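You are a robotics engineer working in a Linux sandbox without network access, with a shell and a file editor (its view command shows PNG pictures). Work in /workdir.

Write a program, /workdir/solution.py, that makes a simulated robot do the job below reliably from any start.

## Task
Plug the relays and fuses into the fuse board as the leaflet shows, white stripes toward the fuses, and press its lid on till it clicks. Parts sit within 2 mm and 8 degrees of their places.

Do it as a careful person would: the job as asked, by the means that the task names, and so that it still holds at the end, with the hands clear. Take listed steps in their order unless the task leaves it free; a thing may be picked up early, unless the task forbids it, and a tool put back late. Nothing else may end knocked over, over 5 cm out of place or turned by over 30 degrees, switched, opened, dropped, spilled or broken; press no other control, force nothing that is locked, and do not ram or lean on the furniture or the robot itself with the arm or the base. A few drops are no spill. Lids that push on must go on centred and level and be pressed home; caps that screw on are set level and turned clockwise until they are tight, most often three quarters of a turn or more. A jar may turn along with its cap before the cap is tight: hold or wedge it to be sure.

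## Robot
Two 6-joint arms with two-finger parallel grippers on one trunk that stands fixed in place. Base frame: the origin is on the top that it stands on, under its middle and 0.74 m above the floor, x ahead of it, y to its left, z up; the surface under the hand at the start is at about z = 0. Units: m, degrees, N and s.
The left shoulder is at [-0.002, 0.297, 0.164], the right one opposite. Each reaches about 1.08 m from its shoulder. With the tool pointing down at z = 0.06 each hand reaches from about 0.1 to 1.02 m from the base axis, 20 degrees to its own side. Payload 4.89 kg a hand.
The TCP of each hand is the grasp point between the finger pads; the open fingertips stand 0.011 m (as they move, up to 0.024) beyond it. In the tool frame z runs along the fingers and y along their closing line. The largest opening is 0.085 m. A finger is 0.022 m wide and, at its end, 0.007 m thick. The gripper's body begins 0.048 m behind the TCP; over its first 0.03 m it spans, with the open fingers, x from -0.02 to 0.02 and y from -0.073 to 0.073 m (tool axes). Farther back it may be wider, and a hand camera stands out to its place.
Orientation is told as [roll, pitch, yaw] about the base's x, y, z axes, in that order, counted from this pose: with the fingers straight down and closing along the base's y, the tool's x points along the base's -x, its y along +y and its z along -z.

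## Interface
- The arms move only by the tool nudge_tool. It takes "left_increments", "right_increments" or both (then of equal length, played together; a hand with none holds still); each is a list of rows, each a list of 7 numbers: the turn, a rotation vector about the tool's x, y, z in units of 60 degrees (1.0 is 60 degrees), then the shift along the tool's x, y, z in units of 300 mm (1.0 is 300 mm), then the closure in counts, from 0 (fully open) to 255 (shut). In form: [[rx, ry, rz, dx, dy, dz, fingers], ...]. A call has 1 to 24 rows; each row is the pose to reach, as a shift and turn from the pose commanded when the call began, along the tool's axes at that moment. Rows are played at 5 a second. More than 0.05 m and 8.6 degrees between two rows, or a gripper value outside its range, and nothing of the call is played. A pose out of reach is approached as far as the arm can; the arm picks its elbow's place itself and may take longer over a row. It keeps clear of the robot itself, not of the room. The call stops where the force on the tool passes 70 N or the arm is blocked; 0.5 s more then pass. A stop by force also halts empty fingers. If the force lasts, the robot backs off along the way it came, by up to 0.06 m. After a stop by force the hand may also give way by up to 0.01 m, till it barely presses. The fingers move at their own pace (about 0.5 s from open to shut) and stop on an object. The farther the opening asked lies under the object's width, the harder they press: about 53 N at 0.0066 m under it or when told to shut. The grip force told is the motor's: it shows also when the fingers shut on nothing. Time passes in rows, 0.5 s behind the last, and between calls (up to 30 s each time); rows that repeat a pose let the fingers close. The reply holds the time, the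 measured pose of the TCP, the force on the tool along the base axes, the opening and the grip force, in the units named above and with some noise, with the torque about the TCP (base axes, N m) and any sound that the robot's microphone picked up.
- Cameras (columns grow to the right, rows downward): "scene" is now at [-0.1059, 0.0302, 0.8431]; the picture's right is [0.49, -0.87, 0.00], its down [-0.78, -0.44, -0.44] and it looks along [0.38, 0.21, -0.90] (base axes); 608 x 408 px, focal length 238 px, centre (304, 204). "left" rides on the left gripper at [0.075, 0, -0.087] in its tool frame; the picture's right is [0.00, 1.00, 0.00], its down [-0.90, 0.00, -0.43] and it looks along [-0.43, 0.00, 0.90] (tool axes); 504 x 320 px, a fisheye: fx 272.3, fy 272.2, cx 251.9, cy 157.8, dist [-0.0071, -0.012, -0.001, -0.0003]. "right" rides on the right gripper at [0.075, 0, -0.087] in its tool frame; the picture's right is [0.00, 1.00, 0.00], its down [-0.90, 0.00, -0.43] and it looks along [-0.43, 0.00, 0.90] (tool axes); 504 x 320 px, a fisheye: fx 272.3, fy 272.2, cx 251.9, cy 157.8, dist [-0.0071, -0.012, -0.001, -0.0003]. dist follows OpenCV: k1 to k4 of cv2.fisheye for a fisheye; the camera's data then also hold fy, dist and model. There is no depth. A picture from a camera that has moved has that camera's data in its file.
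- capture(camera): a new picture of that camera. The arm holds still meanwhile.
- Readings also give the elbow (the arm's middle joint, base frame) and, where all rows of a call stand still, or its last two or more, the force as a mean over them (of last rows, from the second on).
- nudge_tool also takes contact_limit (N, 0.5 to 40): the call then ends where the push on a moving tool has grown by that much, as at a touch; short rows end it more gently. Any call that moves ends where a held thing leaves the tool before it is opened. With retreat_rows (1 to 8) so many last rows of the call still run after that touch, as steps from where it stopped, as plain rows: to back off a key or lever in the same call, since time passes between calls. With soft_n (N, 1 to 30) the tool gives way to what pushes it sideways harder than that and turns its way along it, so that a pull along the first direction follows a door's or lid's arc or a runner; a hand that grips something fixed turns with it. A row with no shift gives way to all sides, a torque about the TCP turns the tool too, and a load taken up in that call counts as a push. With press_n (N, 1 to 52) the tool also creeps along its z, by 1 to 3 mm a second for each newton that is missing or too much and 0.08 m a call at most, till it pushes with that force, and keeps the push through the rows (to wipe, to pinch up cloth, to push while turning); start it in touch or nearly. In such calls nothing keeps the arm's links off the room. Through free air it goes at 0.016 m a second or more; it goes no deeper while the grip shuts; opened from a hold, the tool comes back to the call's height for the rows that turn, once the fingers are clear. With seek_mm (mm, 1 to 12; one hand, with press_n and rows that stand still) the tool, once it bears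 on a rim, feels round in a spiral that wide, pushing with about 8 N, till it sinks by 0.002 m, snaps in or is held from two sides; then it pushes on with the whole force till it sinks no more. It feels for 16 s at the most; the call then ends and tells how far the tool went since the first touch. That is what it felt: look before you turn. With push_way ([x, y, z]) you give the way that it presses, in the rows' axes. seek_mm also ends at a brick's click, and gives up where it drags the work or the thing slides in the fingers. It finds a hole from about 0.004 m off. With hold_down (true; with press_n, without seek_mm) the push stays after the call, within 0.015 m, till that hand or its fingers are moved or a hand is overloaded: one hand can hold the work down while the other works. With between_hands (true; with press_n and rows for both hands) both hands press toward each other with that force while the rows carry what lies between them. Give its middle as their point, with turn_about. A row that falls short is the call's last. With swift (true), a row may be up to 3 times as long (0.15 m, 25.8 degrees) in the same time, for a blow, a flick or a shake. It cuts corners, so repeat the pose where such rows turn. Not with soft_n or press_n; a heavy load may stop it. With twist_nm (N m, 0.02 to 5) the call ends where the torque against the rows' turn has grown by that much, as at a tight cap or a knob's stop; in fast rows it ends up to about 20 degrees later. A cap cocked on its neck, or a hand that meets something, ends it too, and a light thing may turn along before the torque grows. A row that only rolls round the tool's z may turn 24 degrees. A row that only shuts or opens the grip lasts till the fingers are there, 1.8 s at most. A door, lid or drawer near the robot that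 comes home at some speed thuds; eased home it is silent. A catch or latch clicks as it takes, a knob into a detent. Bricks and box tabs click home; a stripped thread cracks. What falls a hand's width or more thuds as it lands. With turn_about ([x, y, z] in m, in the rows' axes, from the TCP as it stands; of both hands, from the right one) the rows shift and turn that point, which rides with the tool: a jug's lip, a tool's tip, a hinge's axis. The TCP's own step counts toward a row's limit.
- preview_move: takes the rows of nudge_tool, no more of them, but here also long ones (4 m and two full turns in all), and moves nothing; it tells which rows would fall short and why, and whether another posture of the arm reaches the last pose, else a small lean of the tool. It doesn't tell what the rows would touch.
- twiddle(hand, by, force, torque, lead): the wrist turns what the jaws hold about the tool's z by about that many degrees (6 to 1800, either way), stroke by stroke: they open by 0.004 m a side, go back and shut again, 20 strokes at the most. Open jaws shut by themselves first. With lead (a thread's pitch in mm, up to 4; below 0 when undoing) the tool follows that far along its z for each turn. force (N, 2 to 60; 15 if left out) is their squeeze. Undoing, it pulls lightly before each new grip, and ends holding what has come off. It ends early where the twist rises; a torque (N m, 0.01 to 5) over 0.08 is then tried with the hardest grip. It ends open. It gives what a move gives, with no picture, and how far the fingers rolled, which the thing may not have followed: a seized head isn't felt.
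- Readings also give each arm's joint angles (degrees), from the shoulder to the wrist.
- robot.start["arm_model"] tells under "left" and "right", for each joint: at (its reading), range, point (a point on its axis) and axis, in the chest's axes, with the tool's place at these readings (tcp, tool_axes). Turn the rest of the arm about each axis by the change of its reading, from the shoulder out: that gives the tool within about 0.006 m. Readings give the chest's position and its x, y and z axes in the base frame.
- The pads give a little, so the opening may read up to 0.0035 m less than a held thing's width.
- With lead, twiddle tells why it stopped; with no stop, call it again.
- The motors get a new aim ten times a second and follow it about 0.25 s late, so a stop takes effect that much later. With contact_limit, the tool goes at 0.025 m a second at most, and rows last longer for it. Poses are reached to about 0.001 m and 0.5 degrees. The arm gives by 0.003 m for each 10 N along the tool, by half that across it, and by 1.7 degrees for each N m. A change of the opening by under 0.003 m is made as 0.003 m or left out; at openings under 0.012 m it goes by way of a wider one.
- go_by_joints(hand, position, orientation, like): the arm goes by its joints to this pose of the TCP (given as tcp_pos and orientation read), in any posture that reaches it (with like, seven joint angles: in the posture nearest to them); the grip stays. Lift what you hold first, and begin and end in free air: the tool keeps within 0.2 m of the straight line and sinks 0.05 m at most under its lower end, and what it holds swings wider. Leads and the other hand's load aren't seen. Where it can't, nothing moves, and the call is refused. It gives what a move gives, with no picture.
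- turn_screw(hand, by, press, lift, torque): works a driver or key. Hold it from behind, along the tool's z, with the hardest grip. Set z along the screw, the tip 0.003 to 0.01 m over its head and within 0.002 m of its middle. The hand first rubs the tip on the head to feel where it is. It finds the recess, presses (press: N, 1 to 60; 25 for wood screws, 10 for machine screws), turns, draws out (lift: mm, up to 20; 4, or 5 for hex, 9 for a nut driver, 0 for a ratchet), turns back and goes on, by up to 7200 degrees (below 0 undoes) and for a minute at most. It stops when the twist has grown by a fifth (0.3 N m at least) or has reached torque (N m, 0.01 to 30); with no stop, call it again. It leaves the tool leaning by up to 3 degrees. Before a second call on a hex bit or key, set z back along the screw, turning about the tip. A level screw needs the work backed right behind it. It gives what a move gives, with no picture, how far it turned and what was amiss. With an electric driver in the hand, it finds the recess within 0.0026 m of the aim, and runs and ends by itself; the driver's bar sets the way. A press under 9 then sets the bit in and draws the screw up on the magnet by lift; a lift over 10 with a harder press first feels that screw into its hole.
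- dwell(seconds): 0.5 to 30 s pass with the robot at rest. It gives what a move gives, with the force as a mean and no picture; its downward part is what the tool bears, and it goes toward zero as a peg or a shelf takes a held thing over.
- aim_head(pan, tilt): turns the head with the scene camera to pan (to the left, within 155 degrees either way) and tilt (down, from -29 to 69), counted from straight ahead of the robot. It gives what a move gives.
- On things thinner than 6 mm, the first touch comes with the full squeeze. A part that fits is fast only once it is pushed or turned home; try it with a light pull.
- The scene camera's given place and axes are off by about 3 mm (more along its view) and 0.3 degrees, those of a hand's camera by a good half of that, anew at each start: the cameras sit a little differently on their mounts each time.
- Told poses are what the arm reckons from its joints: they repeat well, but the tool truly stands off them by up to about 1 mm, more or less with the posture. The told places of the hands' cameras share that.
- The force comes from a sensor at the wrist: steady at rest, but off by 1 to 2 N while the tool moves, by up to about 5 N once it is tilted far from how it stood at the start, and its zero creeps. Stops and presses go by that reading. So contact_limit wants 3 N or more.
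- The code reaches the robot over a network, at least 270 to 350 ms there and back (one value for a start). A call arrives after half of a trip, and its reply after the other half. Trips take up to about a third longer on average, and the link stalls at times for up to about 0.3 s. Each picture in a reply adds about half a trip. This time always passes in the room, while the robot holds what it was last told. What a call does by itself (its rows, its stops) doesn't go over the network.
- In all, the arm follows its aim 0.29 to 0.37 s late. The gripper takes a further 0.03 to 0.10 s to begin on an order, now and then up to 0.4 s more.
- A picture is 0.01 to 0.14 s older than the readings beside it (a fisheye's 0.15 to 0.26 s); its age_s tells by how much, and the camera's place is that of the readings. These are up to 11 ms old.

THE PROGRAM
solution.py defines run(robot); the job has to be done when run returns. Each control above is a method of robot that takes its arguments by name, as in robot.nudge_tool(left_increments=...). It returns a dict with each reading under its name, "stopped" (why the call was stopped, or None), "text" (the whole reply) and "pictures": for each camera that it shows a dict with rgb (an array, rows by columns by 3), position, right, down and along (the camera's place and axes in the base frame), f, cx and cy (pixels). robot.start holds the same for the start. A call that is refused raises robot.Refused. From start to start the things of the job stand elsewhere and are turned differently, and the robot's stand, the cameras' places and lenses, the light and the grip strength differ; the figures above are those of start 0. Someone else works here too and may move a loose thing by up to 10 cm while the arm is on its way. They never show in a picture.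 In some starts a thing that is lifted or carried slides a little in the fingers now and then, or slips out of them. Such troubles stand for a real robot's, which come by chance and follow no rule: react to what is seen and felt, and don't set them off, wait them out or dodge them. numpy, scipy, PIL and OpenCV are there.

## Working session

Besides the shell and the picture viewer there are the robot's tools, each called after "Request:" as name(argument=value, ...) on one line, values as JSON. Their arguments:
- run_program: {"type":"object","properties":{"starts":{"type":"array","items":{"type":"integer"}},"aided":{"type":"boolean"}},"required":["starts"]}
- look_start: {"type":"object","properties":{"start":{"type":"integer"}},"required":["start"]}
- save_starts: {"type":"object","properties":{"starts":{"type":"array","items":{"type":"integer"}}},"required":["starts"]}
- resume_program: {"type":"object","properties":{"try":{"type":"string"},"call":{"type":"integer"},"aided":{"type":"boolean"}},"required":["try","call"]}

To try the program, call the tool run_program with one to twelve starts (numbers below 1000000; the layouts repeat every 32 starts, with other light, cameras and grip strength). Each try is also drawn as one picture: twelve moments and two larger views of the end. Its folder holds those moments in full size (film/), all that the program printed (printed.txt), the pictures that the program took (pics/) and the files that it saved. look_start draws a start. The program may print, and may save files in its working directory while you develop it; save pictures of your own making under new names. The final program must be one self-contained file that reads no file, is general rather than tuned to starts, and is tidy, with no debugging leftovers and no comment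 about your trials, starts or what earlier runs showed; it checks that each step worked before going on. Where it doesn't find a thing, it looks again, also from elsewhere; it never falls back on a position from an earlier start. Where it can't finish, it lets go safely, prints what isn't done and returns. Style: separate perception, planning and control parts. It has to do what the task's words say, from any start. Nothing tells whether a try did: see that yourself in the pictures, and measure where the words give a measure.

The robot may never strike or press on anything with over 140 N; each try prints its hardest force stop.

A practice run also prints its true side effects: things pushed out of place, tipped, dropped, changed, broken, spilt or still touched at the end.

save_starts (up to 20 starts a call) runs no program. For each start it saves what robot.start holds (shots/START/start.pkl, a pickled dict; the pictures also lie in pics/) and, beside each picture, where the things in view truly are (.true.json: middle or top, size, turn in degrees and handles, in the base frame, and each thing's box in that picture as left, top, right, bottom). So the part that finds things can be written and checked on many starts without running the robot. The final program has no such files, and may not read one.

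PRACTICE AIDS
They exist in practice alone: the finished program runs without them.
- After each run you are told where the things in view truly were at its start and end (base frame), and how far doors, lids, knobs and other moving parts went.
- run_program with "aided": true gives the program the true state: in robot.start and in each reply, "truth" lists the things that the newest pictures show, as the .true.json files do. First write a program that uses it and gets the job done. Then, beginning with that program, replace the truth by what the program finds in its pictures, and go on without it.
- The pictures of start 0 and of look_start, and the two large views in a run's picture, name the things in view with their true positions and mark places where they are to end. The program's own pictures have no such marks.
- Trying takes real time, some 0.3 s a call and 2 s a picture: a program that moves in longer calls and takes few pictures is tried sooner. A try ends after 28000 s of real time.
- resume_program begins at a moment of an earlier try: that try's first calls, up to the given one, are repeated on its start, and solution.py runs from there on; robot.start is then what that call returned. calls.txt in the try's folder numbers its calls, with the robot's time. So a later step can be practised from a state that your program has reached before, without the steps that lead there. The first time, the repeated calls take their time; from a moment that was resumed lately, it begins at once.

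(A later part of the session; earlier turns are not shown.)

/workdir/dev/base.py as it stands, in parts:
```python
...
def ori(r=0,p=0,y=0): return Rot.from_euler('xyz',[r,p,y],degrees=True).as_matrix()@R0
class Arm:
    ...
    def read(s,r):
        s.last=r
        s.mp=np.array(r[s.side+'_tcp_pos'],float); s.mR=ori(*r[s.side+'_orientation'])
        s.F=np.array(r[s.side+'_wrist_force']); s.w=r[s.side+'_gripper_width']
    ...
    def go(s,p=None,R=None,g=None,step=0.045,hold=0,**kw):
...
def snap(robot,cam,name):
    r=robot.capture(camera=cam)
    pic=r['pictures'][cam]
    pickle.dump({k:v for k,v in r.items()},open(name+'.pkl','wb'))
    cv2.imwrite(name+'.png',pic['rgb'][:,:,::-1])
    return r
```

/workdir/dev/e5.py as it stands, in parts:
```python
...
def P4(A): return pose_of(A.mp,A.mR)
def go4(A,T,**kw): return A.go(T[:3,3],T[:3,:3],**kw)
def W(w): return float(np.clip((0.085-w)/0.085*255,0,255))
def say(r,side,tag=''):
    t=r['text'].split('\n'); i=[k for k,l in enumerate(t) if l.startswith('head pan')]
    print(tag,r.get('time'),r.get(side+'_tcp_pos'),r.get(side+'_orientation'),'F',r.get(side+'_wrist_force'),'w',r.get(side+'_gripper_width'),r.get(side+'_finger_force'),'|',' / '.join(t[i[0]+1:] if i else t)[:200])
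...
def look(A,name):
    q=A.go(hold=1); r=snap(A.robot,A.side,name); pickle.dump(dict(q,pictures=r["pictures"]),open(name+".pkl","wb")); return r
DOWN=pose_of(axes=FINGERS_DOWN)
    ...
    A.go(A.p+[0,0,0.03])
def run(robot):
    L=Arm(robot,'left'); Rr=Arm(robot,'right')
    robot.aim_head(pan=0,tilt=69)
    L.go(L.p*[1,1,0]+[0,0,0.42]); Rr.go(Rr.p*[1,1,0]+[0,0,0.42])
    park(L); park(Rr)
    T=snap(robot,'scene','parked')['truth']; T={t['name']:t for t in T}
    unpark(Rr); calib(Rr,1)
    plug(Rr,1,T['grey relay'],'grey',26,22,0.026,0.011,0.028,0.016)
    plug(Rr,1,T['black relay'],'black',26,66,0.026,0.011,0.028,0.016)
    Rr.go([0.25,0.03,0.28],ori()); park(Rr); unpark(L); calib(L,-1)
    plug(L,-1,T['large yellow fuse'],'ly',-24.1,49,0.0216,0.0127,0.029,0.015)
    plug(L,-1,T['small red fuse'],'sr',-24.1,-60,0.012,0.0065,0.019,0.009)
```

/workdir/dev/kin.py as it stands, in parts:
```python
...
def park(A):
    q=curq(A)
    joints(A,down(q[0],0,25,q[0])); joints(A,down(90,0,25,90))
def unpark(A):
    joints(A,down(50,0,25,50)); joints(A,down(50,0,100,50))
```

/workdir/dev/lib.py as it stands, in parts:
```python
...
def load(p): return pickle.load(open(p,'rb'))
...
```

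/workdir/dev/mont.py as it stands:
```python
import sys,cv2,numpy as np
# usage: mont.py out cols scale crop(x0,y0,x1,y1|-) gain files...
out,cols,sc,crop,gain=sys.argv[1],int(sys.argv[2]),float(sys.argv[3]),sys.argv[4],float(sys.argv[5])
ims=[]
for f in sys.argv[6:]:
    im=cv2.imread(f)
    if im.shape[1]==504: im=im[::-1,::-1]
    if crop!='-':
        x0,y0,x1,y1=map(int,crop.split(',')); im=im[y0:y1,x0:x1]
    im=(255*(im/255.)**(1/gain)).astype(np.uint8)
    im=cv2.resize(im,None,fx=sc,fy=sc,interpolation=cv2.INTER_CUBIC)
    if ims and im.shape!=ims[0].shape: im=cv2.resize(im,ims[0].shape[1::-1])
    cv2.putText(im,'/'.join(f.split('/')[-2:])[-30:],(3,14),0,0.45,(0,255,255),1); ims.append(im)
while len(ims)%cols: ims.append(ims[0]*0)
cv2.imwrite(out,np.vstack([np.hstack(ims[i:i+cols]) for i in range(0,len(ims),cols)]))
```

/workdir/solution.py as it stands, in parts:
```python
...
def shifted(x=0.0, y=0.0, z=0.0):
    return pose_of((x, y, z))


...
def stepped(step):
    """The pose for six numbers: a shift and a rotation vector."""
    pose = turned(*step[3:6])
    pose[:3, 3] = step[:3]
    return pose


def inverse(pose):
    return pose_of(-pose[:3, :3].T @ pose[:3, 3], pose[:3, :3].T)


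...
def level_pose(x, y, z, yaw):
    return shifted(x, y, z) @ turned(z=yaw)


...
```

View /workdir/tmp/a.png

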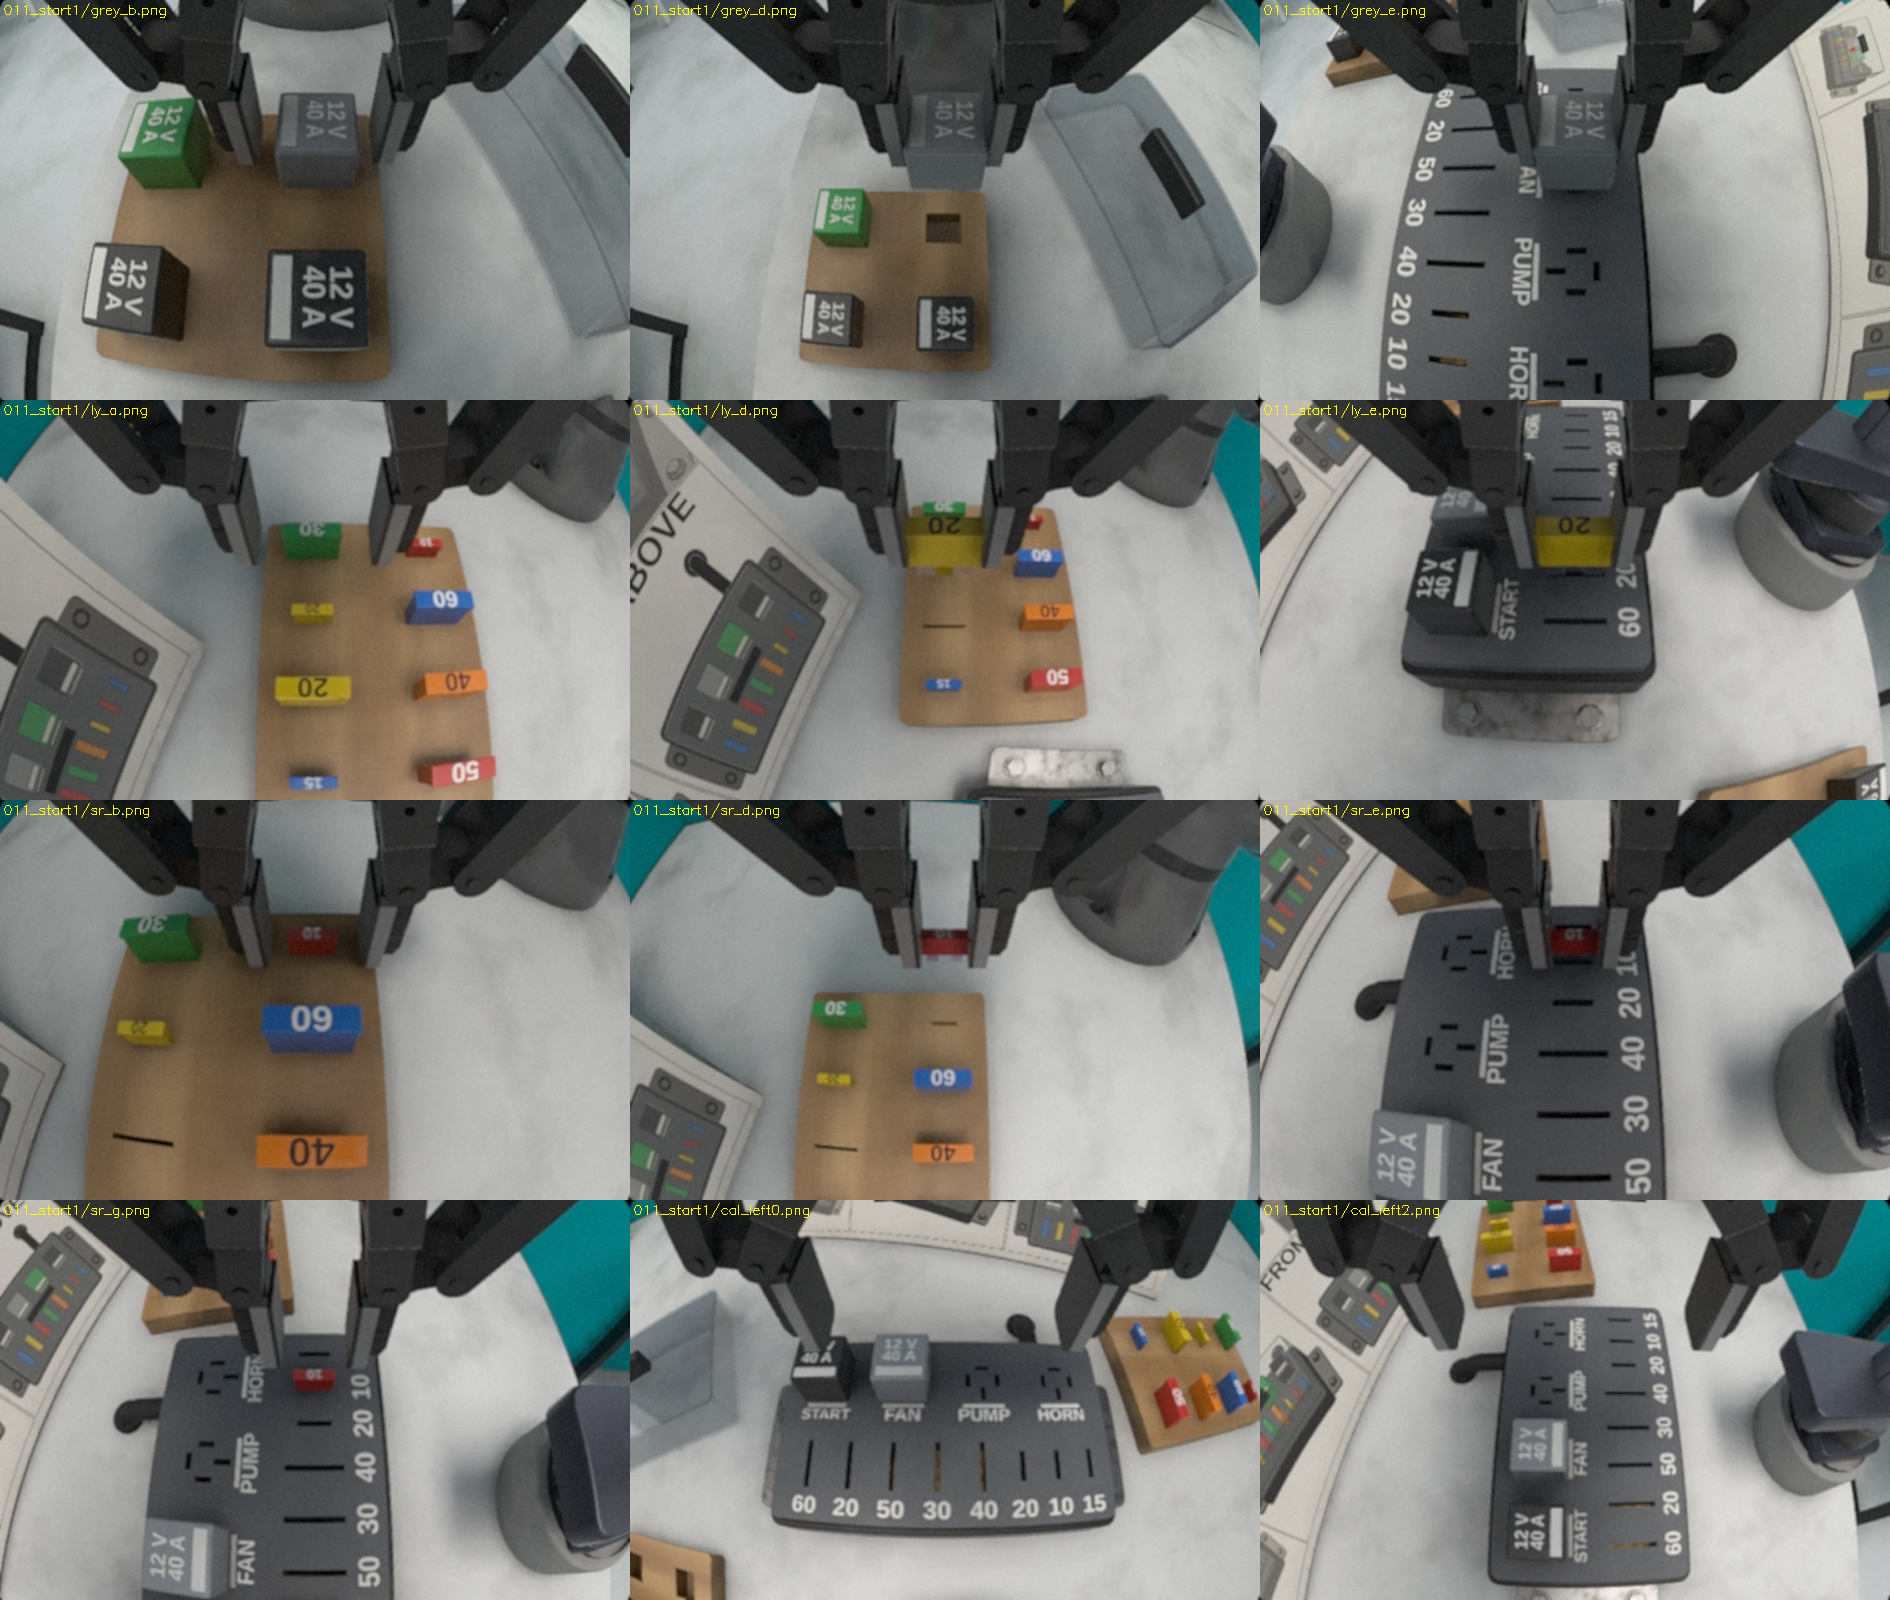

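View /workdir/tmp/b.png

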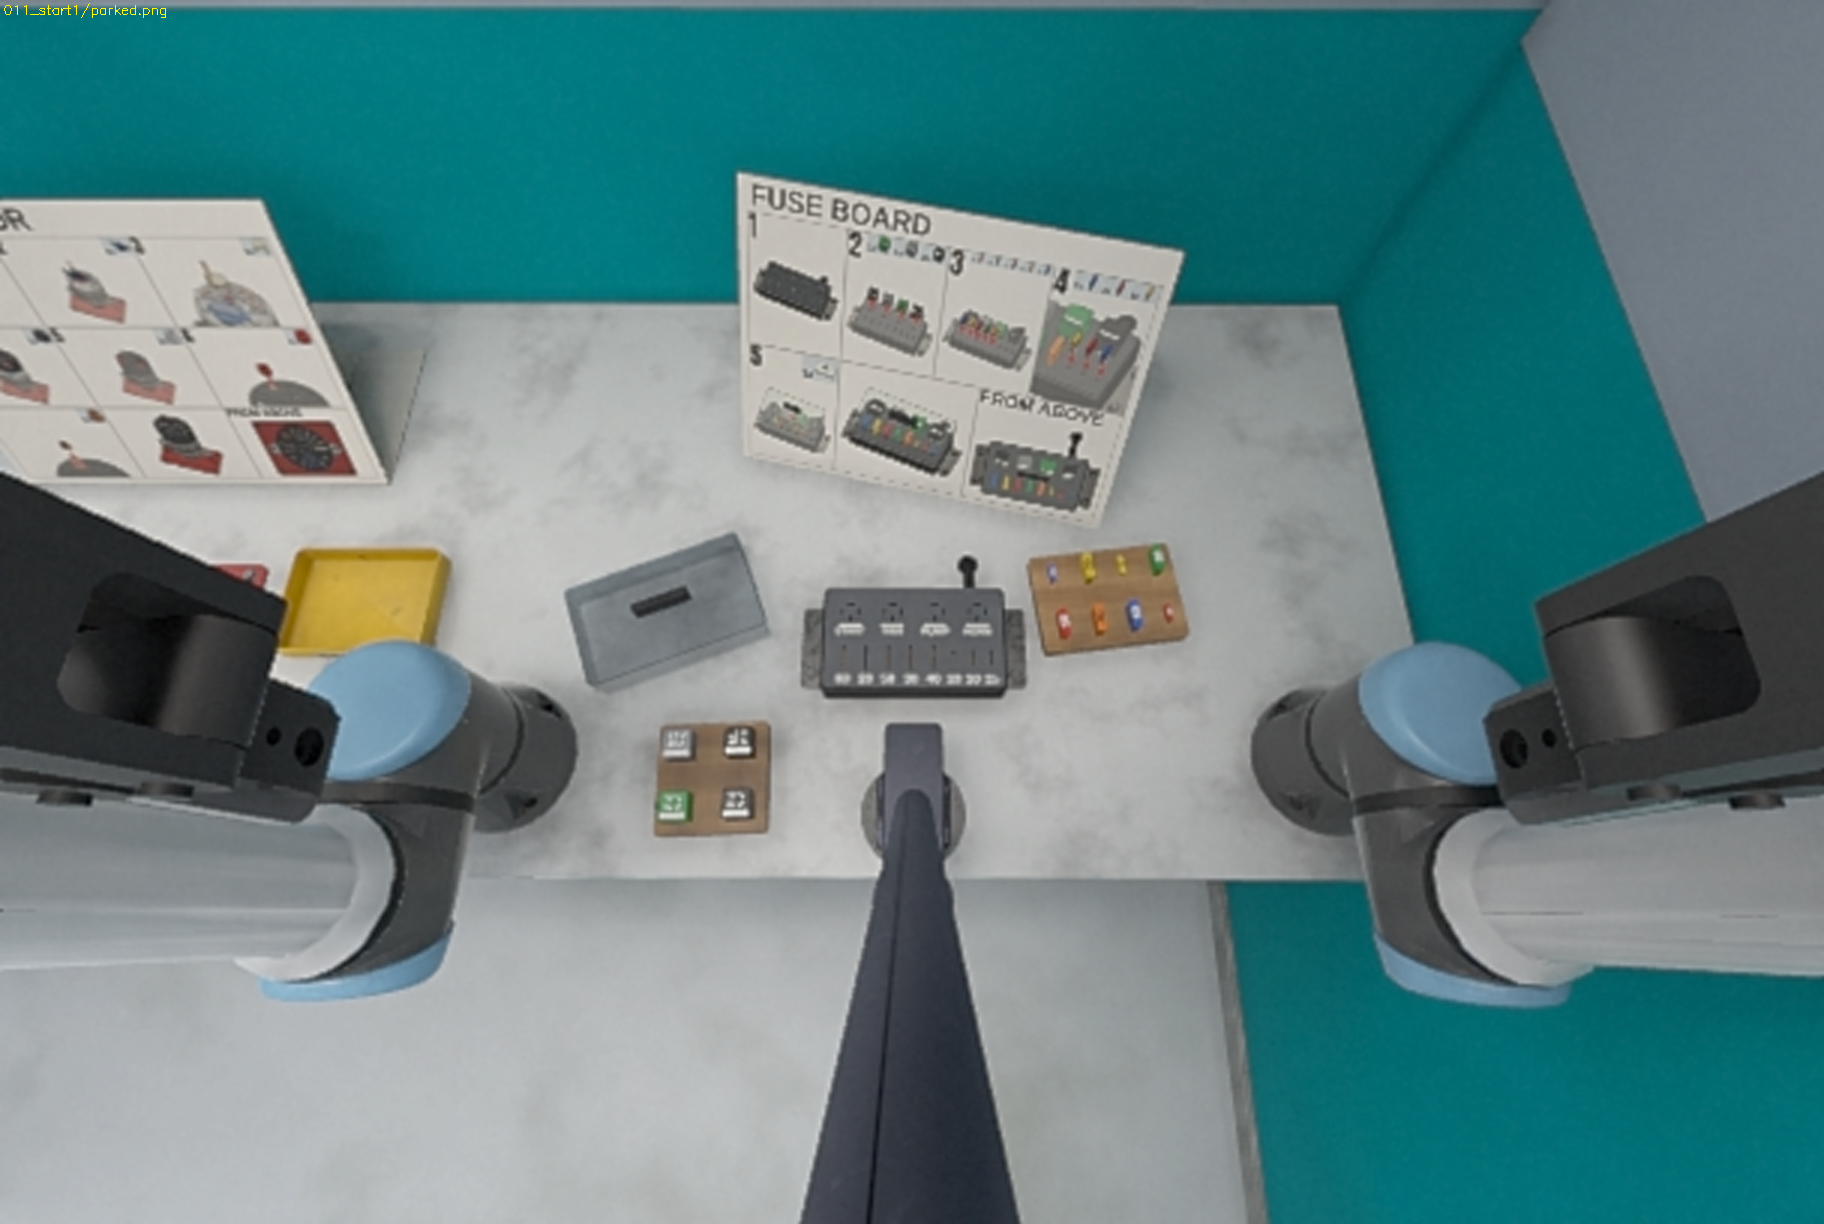

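```bash
cd /workdir && cat dev/summ.py; python dev/summ.py 2>&1 | head -60; python dev/mont.py tmp/a.png 4 0.8 - 1.2 $(for i in $(seq 0 19); do ls shots/$i/pics/*scene.png; done); python - <<'E'
import pickle
d=pickle.load(open('shots/3/start.pkl','rb'))
print(d.keys()); print(d['arm_model']['right']); print(d['text'][-600:])
d=pickle.load(open('runs/011_start1/parked.pkl','rb'))
for t in d['truth']: print(t)
E
```

```text
import pickle,json,glob,numpy as np,cv2
ims=[]
for s in range(20):
    d=pickle.load(open(f'shots/{s}/start.pkl','rb'))
    T={}
    for c in ['scene','left','right']:
        for t in json.load(open(f'shots/{s}/pics/000_{c}.true.json'))['things']:
            T[(t['name'],tuple(t['centre']))]=t
    print(s,d['left_tcp_pos'],d['right_tcp_pos'],d['head pan, tilt'],d['pictures']['scene']['position'],d['pictures']['scene']['f'],d['pictures']['left']['f'],d['arm_model']['left']['point'][0], len(T))
    for t in T.values():
        if 'fuse' not in t['name'] or 'b' in t['name'].split()[1][0] and 'blue' not in t['name']:
            if 'relay' in t['name'] and 'green' not in t['name'] and 'block' not in t['name']: continue
            print('    ',t['name'],t['centre'],t['size'],t['yaw'])
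    ims.append(d['pictures']['scene']['rgb'][:,:,::-1])
for k in range(2):
    m=np.vstack([np.hstack(ims[k*9+3*r:k*9+3*r+3]) for r in range(3)])
    cv2.imwrite(f'tmp/m{k}.png',m)
0 [0.5604, 0.0186, 0.2549] [0.5132, -0.282, 0.272] [29.2, 64.0] [-0.1059  0.0302  0.8431] 237.5 272.3 [0.06, 0.42, 0.0] 10
     green relay [0.03, 0.2, 0.026] [0.028, 0.028, 0.037] -112.0
     clear lid [0.227, 0.295, 0.032] [0.191, 0.115, 0.064] -69.0
     fuse board leaflet [0.484, -0.039, 0.133] [0.42, 0.193, 0.265] -84.0
1 [0.5899, 0.1152, 0.2661] [0.4288, -0.3614, 0.2636] [1.6, 71.7] [-0.108   0.0015  0.8354] 273.5 272.3 [0.06, 0.42, 0.0] 15
     green relay [0.007, 0.229, 0.026] [0.028, 0.028, 0.037] -87.0
     clear lid [0.212, 0.261, 0.032] [0.191, 0.115, 0.064] -68.0
     fuse board leaflet [0.463, -0.025, 0.133] [0.42, 0.193, 0.265] -103.0
     fuse block [0.235, -0.209, 0.009] [0.156, 0.11, 0.018] -83.0
2 [0.5608, -0.0247, 0.3203] [0.3932, -0.4004, 0.3535] [-7.9, 69.9] [-0.106  -0.0075  0.837 ] 257.0 272.3 [0.06, 0.42, 0.0] 12
     green relay [0.076, 0.166, 0.026] [0.028, 0.028, 0.037] -88.0
     clear lid [0.334, 0.184, 0.032] [0.191, 0.115, 0.064] -93.0
     fuse board leaflet [0.407, -0.148, 0.133] [0.42, 0.193, 0.265] -94.0
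3 [0.5421, 0.1443, 0.2688] [0.4406, -0.3465, 0.2693] [4.1, 70.5] [-0.1065  0.0039  0.8365] 310.0 272.3 [0.06, 0.42, 0.0] 15
     green relay [0.014, 0.26, 0.026] [0.028, 0.028, 0.037] -97.0
     clear lid [0.231, 0.229, 0.032] [0.191, 0.115, 0.064] -88.0
     fuse board leaflet [0.466, 0.042, 0.133] [0.42, 0.193, 0.265] -85.0
     fuse block [0.249, -0.206, 0.009] [0.156, 0.11, 0.018] -73.0
4 [0.5608, 0.0133, 0.3233] [0.3217, -0.3493, 0.3566] [10.3, 65.9] [-0.1014  0.0106  0.8411] 266.3 272.3 [0.06, 0.42, 0.0] 12
     green relay [0.042, 0.185, 0.026] [0.028, 0.028, 0.037] -86.0
     clear lid [0.286, 0.224, 0.032] [0.191, 0.115, 0.064] -97.0
     fuse board leaflet [0.501, -0.096, 0.133] [0.42, 0.193, 0.265] -82.0
5 [0.4744, 0.017, 0.2694] [0.332, -0.3384, 0.3094] [5.6, 71.6] [-0.1082  0.005   0.8355] 308.5 272.3 [0.06, 0.42, 0.0] 12
     green relay [0.04, 0.253, 0.026] [0.028, 0.028, 0.037] -113.0
     clear lid [0.228, 0.231, 0.032] [0.191, 0.115, 0.064] -89.0
     fuse board leaflet [0.457, 0.031, 0.133] [0.42, 0.193, 0.265] -100.0
     fuse block [0.079, -0.205, 0.009] [0.156, 0.11, 0.018] -127.0
6 [0.5594, -0.0447, 0.3057] [0.3607, -0.4296, 0.3139] [12.9, 69.4] [-0.1063  0.0123  0.8376] 295.7 272.3 [0.06, 0.42, 0.0] 11
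     green relay [0.01, 0.207, 0.026] [0.028, 0.028, 0.037] -92.0
     clear lid [0.238, 0.193, 0.032] [0.191, 0.115, 0.064] -88.0
     fuse board leaflet [0.433, -0.073, 0.133] [0.42, 0.193, 0.265] -96.0
7 [0.5303, 0.1829, 0.3262] [0.5105, -0.2326, 0.2919] [-0.9, 71.6] [-1.079e-01 -8.000e-04  8.354e-01] 315.8 272.3 [0.06, 0.42, 0.0] 10
     green relay [0.042, 0.248, 0.026] [0.028, 0.028, 0.037] -56.0
     clear lid [0.257, 0.258, 0.032] [0.191, 0.115, 0.064] -95.0
     fuse board leaflet [0.494, -0.093, 0.133] [0.42, 0.193, 0.265] -90.0
8 [0.5578, 0.0616, 0.3273] [0.4082, -0.3858, 0.2916] [2.5, 68.8] [-0.1042  0.0024  0.8382] 289.1 272.3 [0.06, 0.42, 0.0] 15
     green relay [0.052, 0.245, 0.026] [0.028, 0.028, 0.037] -97.0
     clear lid [0.298, 0.249, 0.032] [0.191, 0.115, 0.064] -86.0
     fuse board leaflet [0.426, -0.097, 0.133] [0.42, 0.193, 0.265] -89.0
     fuse block [0.208, -0.275, 0.009] [0.156, 0.11, 0.018] -117.0
9 [0.5933, 0.0788, 0.2583] [0.4228, -0.3695, 0.2614] [-0.8, 66.3] [-0.101  -0.0009  0.8406] 294.2 272.3 [0.06, 0.42, 0.0] 15
     green relay [0.05, 0.205, 0.026] [0.028, 0.028, 0.037] -123.0
     clear lid [0.254, 0.271, 0.032] [0.191, 0.115, 0.064] -76.0
     fuse board leaflet [0.484, -0.012, 0.133] [0.42, 0.193, 0.265] -87.0
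     fuse block [0.196, -0.228, 0.009] [0.156, 0.11, 0.018] -54.0
10 [0.4747, 0.0126, 0.2845] [0.3197, -0.3506, 0.3043] [-6.8, 71.6] [-0.1082 -0.0062  0.8355] 257.9 272.3 [0.06, 0.42, 0.0] 15
     green relay [0.058, 0.19, 0.026] [0.028, 0.028, 0.037] -114.0
     clear lid [0.252, 0.271, 0.032] [0.191, 0.115, 0.064] -101.0
     fuse board leaflet [0.482, 0.018, 0.133] [0.42, 0.193, 0.265] -98.0
     fuse block [0.229, -0.293, 0.009] [0.156, 0.11, 0.018] -95.0
11 [0.56, 0.0418, 0.3212] [0.3372, -0.3338, 0.3517] [1.3, 61.1] [-0.0946  0.0014  0.8463] 288.4 272.3 [0.06, 0.42, 0.0] 15
     green relay [0.07, 0.274, 0.026] [0.028, 0.028, 0.037] -94.0
     clear lid [0.243, 0.259, 0.032] [0.191, 0.115, 0.064] -89.0
     fuse board leaflet [0.466, -0.046, 0.133] [0.42, 0.193, 0.265] -83.0
     fuse block [0.16, -0.26, 0.009] [0.156, 0.11, 0.018] -124.0
12 [0.5344, 0.1711, 0.329] [0.4901, -0.2727, 0.2893] [-0.3, 68.5] [-1.037e-01 -3.000e-04  8.384e-01] 243.4 272.3 [0.06, 0.42, 0.0] 10
     green relay [0.01, 0.264, 0.026] [0.028, 0.028, 0.037] -76.0
     clear lid [0.27, 0.274, 0.032] [0.191, 0.115, 0.064] -58.0
     fuse board leaflet [0.39, -0.08, 0.133] [0.42, 0.193, 0.265] -82.0
13 [0.5449, 0.1354, 0.2534] [0.4767, -0.2954, 0.2812] [4.5, 71.4] [-0.1077  0.0041  0.8357] 313.2 272.3 [0.06, 0.42, 0.0] 11
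dict_keys(['stopped', 'text', 'time', 'left_tcp_pos', 'left_orientation', 'left_wrist_force', 'left_torque', 'left_gripper_width', 'left_finger_force', 'left_joint angles', 'left_elbow', 'right_tcp_pos', 'right_orientation', 'right_wrist_force', 'right_torque', 'right_gripper_width', 'right_finger_force', 'right_joint angles', 'right_elbow', 'chest position', 'chest axes', 'head pan, tilt', 'pictures', 'arm_model'])
{'at': [-9.28, -16.98, 0.0, 115.67, 98.76, 90.03, -9.44], 'range': [[-170.0, 170.0], [-95.0, 112.0], [0.0, 0.0], [2.0, 164.0], [-66.0, 273.0], [-170.0, 170.0], [-175.0, 175.0]], 'point': [[0.06, -0.42, 0.0], [0.0823, -0.2838, 0.0], [0.0823, -0.2838, 0.0], [-0.0613, -0.3931, 0.4065], [0.3211, -0.4556, 0.3472], [0.3416, -0.3302, 0.3472], [0.4404, -0.3464, 0.2474]], 'axis': [[0.0, 0.0, 1.0], [0.1613, 0.9869, 0.0], [0.0, 0.0, 0.0], [0.1613, 0.9869, 0.0], [-0.1613, -0.9869, 0.0], [-0.9869, 0.1613, -0.0012], [0.0011, -0.0007, -1.0]], 'slides': [False, False, False, False, False, False, False], 'tcp': [0.4405, -0.3465, 0.1053], 'tool_axes': [[-1.0, -0.0028, -0.0011], [-0.0028, 1.0, -0.0007], [0.0011, -0.0007, -1.0]]}
0]
left_torque: [0.0, 0.0, 0.0]
left_gripper_width: 0.0851
left_finger_force: 0.1
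left_joint angles: [15.8, 7.3, 0.0, 93.7, 101.0, 90.0, 15.8]
left_elbow: [0.11, 0.399, 0.5859]
right_tcp_pos: [0.4406, -0.3465, 0.2693]
right_orientation: [0.0, -0.1, 0.2]
right_wrist_force: [0.0, 0.0, 0.0]
right_torque: [0.0, 0.0, 0.0]
right_gripper_width: 0.0851
right_finger_force: 0.0
right_joint angles: [-9.3, -17.0, 0.0, 115.7, 98.8, 90.0, -9.4]
right_elbow: [-0.061, -0.3928, 0.5712]
chest position: [0.0, 0.0, 0.1638]
chest axes: [[1.0, 0.0, 0.0], [0.0, 1.0, 0.0], [0.0, 0.0, 1.0]]
head pan, tilt: [4.1, 70.5]
{'name': 'large blue fuse', 'centre': [0.207, -0.232, 0.022], 'size': [0.009, 0.029, 0.034], 'yaw': -83.0, 'tilt': 0, 'foot_top_z': [0.005, 0.04]}
{'name': 'large yellow fuse', 'centre': [0.262, -0.187, 0.022], 'size': [0.009, 0.029, 0.034], 'yaw': -83.0, 'tilt': 0, 'foot_top_z': [0.005, 0.04]}
{'name': 'large red fuse', 'centre': [0.198, -0.157, 0.022], 'size': [0.009, 0.029, 0.034], 'yaw': -83.0, 'tilt': 0, 'foot_top_z': [0.005, 0.04]}
{'name': 'large green fuse', 'centre': [0.271, -0.262, 0.022], 'size': [0.009, 0.029, 0.034], 'yaw': -83.0, 'tilt': 0, 'foot_top_z': [0.005, 0.04]}
{'name': 'large orange fuse', 'centre': [0.202, -0.194, 0.022], 'size': [0.009, 0.029, 0.034], 'yaw': -83.0, 'tilt': 0, 'foot_top_z': [0.005, 0.04]}
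{'name': 'small yellow fuse', 'centre': [0.267, -0.225, 0.021], 'size': [0.005, 0.019, 0.019], 'yaw': -83.0, 'tilt': 0, 'foot_top_z': [0.012, 0.03]}
{'name': 'small red fuse', 'centre': [0.212, -0.27, 0.021], 'size': [0.005, 0.019, 0.019], 'yaw': -83.0, 'tilt': 0, 'foot_top_z': [0.012, 0.03]}
{'name': 'small blue fuse', 'centre': [0.257, -0.149, 0.021], 'size': [0.005, 0.019, 0.019], 'yaw': -83.0, 'tilt': 0, 'foot_top_z': [0.012, 0.03]}
{'name': 'black relay', 'centre': [0.01, 0.169, 0.026], 'size': [0.028, 0.028, 0.037], 'yaw': -87.0, 'tilt': 0, 'foot_top_z': [0.007, 0.044]}
{'name': 'grey relay', 'centre': [0.067, 0.232, 0.026], 'size': [0.028, 0.028, 0.037], 'yaw': -87.0, 'tilt': 0, 'foot_top_z': [0.007, 0.044]}
{'name': 'green relay', 'centre': [0.007, 0.229, 0.026], 'size': [0.028, 0.028, 0.037], 'yaw': -87.0, 'tilt': 0, 'foot_top_z': [0.007, 0.044]}
{'name': 'black relay', 'centre': [0.07, 0.172, 0.026], 'size': [0.028, 0.028, 0.037], 'yaw': -87.0, 'tilt': 0, 'foot_top_z': [0.007, 0.044]}
{'name': 'clear lid', 'centre': [0.212, 0.261, 0.032], 'size': [0.191, 0.115, 0.064], 'yaw': -68.0, 'tilt': 0, 'foot_top_z': [0.0, 0.064]}
```

View /workdir/tmp/a.png

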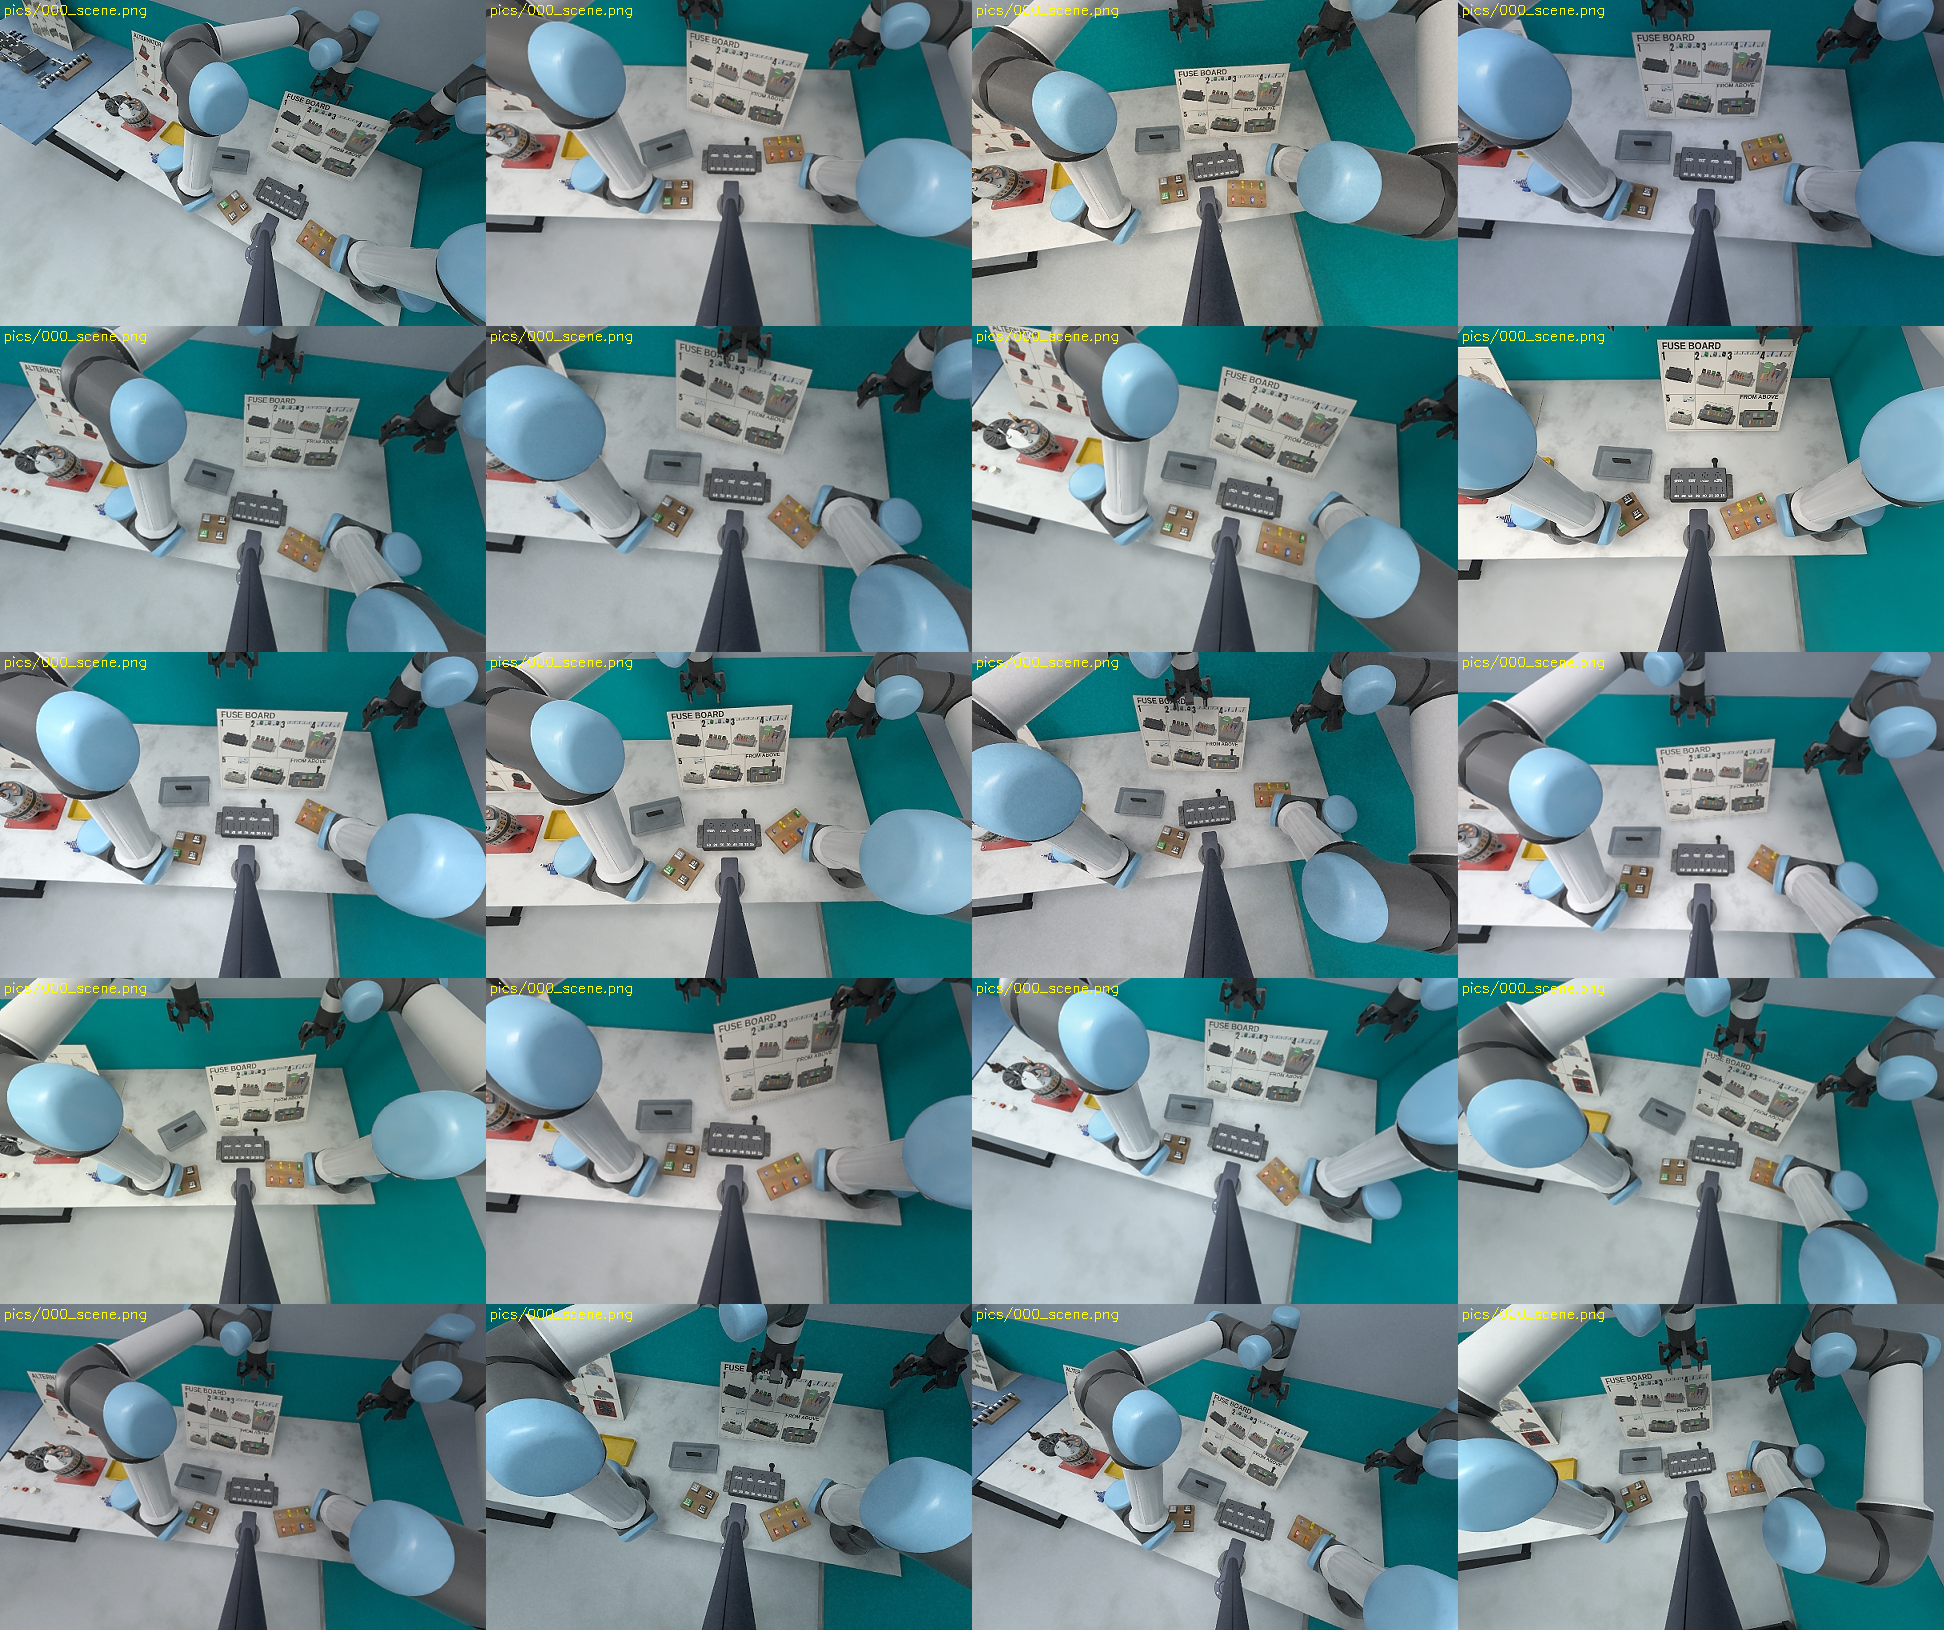

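```bash
cd /workdir && tail -3 runs/011_start1/calls.txt | cut -c1-200 && python - <<'E'
import pickle
d=pickle.load(open('shots/1/start.pkl','rb'))
e5=open('dev/e5.py').read().split('def run(robot)')[0]
open('dev/e6.py','w').write('AM='+repr(d['arm_model'])+'\n'+e5+'''
def run(robot):
    print(list(robot.start.keys()))
    robot.start.setdefault('arm_model',AM); print(robot.start['arm_model']['left']['at'])
    L=Arm(robot,'left'); Rr=Arm(robot,'right'); L.g=W(0.025)
    L.go([0.25,-0.03,0.28],ori(),g=0); park(L); unpark(Rr)
    A=Rr; A.fix=stepped([.376e-3,-1.805e-3,2.798e-3,-.133,.188,-.012]); A.board=level_pose(.183-.00241,.0008-.001536,.04,-0.009)
    lid=level_pose(0.212,0.261,0,22)@level_pose(-1.15e-3,-1.02e-3,0,-.32)
    G=lid@level_pose(0,0,0.072,90)@DOWN
    go4(A,level_pose(0.19,0,0.16,90)@DOWN,g=W(0.03)); look(A,'l_0')
    go4(A,shifted(z=0.09)@G); look(A,'l_a')
    go4(A,shifted(z=0.03)@G@shifted(-0.04)); look(A,'l_b')
    go4(A,shifted(z=0.03)@G); go4(A,G,hold=2); look(A,'l_c')
    say(A.go(g=255,hold=4),A.side,'grip'); look(A,'l_d')
    held=inverse(P4(A))@lid; held[1,3]=0
    say(A.go(A.p+[0,0,0.10],hold=2),A.side,'lift'); look(A,'l_e')
    T=A.board@shifted(z=-0.04)@inverse(held)
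    go4(A,shifted(z=0.10)@T); look(A,'l_f'); go4(A,shifted(z=0.046)@T,hold=2); look(A,'l_g'); snap(robot,'scene','l_s')
    for k in range(20):
        r=A.go(A.p-[0,0,0.002],hold=2); say(r,A.side,'cmd %.1f act %.1f'%((A.p[2]-T[2,3])*1e3,(A.mp[2]-T[2,3])*1e3)); print(r['right_torque'])
        if A.F[2]>55: break
    look(A,'l_h')
    for k in range(14):
        r=A.go(A.p+[0,0,0.002],hold=2); say(r,A.side,'cmd %.1f act %.1f'%((A.p[2]-T[2,3])*1e3,(A.mp[2]-T[2,3])*1e3))
        if A.F[2]<-3: break
    A.go(A.p-[0,0,0.001],hold=2)
    say(A.go(g=W(0.03),hold=3),A.side,'open')
    A.go(A.p+[0,0,0.05],step=0.02); r=look(A,'l_i'); print([q for q in r['truth'] if 'lid' in q['name']])
    go4(A,level_pose(0.19,0,0.2,0)@DOWN,g=0); look(A,'l_j')
''')
E
cat src/*.py dev/base.py dev/kin.py dev/e6.py > solution.py
```

```text
251 377.0 s nudge_tool
252 377.3 s capture
253 378.6 s nudge_tool
```

Request:
resume_program(try="runs/011_start1", call=252, aided=true)

```text
start 1: the program ran to its end; ended at 485 s after 71 calls; force stops 0; side effects: none; picture: runs/012_start1/film.png
truly, at the start (base frame, m): large blue fuse middle [0.207, -0.232, 0.022], turned -83.0 degrees; large yellow fuse middle [0.262, -0.187, 0.022], turned -83.0 degrees; large red fuse middle [0.198, -0.157, 0.022], turned -83.0 degrees; large green fuse middle [0.271, -0.262, 0.022], turned -83.0 degrees; large orange fuse middle [0.202, -0.194, 0.022], turned -83.0 degrees; small yellow fuse middle [0.267, -0.225, 0.021], turned -83.0 degrees; small red fuse middle [0.212, -0.27, 0.021], turned -83.0 degrees; small blue fuse middle [0.257, -0.149, 0.021], turned -83.0 degrees; black relay middle [0.01, 0.169, 0.026], turned -87.0 degrees; grey relay middle [0.067, 0.232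, 0.026], turned -87.0 degrees; green relay middle [0.007, 0.229, 0.026], turned -87.0 degrees; black relay middle [0.07, 0.172, 0.026], turned -87.0 degrees; clear lid middle [0.212, 0.261, 0.032], turned -68.0 degrees; fuse board leaflet middle [0.463, -0.025, 0.133], turned -103.0 degrees; fuse block middle [0.235, -0.209, 0.009], turned -83.0 degrees
truly, at the end (base frame, m): large blue fuse middle [0.207, -0.232, 0.022], turned -83.0 degrees; large yellow fuse middle [0.157, 0.049, 0.045], turned -90.0 degrees; large red fuse middle [0.197, -0.157, 0.022], turned -83.0 degrees; large green fuse middle [0.271, -0.262, 0.022], turned -83.0 degrees; large orange fuse middle [0.202, -0.194, 0.022], turned -83.0 degrees; small yellow fuse middle [0.266, -0.225, 0.021], turned -83.0 degrees; small red fuse middle [0.157, -0.06, 0.043], turned -90.0 degrees; small blue fuse middle [0.257, -0.149, 0.021], turned -83.0 degrees; black relay middle [0.01, 0.169, 0.026], turned -87.0 degrees; grey relay middle [0.207, 0.022, 0.048], turned -90.0 degrees; green relay middle [0.007, 0.229, 0.026], turned -87.0 degrees; black relay middle [0.207, 0.066, 0.048], turned -90.0 degrees; clear lid middle [0.18, 0.0, 0.064], turned -90.0 degrees; fuse block middle [0.234, -0.21, 0.009], turned -83.0 degrees; fuse board leaflet middle [0.463, -0.025, 0.133], turned -103.0 degrees; relay block middle [0.039, 0.2, 0.009], turned -87.0 degrees
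, 0.0, 0.12]
cmd 30.1 act 32.1 445.1 [0.1798, 0.0001, 0.1045] [0.0, -0.2, 89.9] F [-5.2, -7.9, 33.7] w 0.01 59.5 | 
[-0.19, 0.15, 0.18]
cmd 28.1 act 32.1 446.6 [0.1798, 0.0001, 0.1045] [0.1, -0.2, 89.9] F [-5.8, -7.9, 37.9] w 0.01 59.7 | 
[-0.33, 0.02, 0.23]
cmd 26.1 act 32.1 448.2 [0.1798, 0.0001, 0.1045] [0.1, -0.2, 89.9] F [-6.9, -9.6, 43.6] w 0.01 59.4 | 
[-0.35, 0.04, 0.21]
cmd 24.1 act 32.1 449.7 [0.1798, 0.0001, 0.1045] [0.0, -0.2, 89.9] F [-7.2, -10.7, 49.2] w 0.01 59.3 | 
[-0.38, 0.17, 0.17]
FELL SHORT [1.798e-01 1.000e-04 9.450e-02] [1.798e-01 1.000e-04 1.045e-01] , tilt: [0.1, 68.9]
cmd 32.1 act 32.1 451.2 [0.1798, 0.0001, 0.1045] [0.0, -0.2, 89.9] F [-7.6, -12.0, 54.6] w 0.01 59.9 | 
[-0.52, 0.06, 0.11]
cmd 30.1 act 32.1 452.8 [0.1798, 0.0001, 0.1045] [0.0, -0.2, 89.9] F [-5.3, -13.7, 59.6] w 0.01 59.5 | 
[-0.47, 0.18, 0.13]
cmd 32.1 act 32.1 456.1 [0.1798, 0.0001, 0.1045] [0.0, -0.3, 89.9] F [-8.2, -12.5, 54.9] w 0.01 59.7 | 
cmd 34.1 act 32.1 457.6 [0.1798, 0.0001, 0.1045] [0.0, -0.3, 89.9] F [-7.5, -11.1, 49.2] w 0.01 59.5 | 
cmd 36.1 act 32.1 459.2 [0.1798, 0.0001, 0.1045] [0.0, -0.3, 89.9] F [-6.9, -10.2, 44.3] w 0.01 59.5 | 
cmd 38.1 act 32.1 460.7 [0.1798, 0.0001, 0.1045] [0.0, -0.3, 89.9] F [-5.8, -8.9, 39.0] w 0.01 59.4 | 
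cmd 40.1 act 32.1 462.2 [0.1798, 0.0001, 0.1045] [0.0, -0.3, 89.9] F [-5.2, -7.7, 33.7] w 0.01 59.7 | 
FELL SHORT [1.798e-01 1.000e-04 1.145e-01] [1.798e-01 1.000e-04 1.045e-01] , tilt: [0.1, 68.9]
cmd 32.1 act 32.1 463.8 [0.1798, 0.0001, 0.1045] [0.0, -0.3, 89.9] F [-4.3, -6.4, 28.4] w 0.01 60.0 | 
cmd 34.1 act 32.1 465.3 [0.1798, 0.0001, 0.1045] [0.0, -0.3, 89.9] F [-3.8, -5.1, 22.2] w 0.01 60.0 | 
cmd 36.1 act 32.1 466.9 [0.1798, 0.0001, 0.1045] [0.0, -0.3, 89.8] F [-2.9, -3.9, 17.2] w 0.01 59.6 | 
cmd 38.1 act 32.1 468.4 [0.1798, 0.0001, 0.1045] [0.0, -0.3, 89.8] F [-2.3, -2.8, 12.3] w 0.01 59.5 | 
cmd 40.1 act 32.1 469.9 [0.1798, 0.0001, 0.1045] [0.1, -0.3, 89.8] F [-1.2, -1.2, 6.6] w 0.01 59.8 | 
FELL SHORT [1.798e-01 1.000e-04 1.145e-01] [1.798e-01 1.000e-04 1.045e-01] , tilt: [0.1, 68.9]
cmd 32.1 act 32.1 471.5 [0.1798, 0.0001, 0.1045] [0.1, -0.3, 89.8] F [-0.4, 0.7, 0.4] w 0.01 59.8 | 
cmd 34.1 act 32.1 473.0 [0.1798, 0.0001, 0.1045] [0.1, -0.3, 89.8] F [0.3, 0.9, -5.8] w 0.01 60.2 | 
open 476.5 [0.1797, 0.0003, 0.1054] [0.1, -0.3, 89.3] F [-0.7, 0.4, 0.0] w 0.03 0.0 | 
[{'name': 'clear lid', 'centre': [0.18, 0.0, 0.064], 'size': [0.191, 0.115, 0.064], 'yaw': -90.0, 'tilt': 0, 'foot_top_z': [0.032, 0.096]}]
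```

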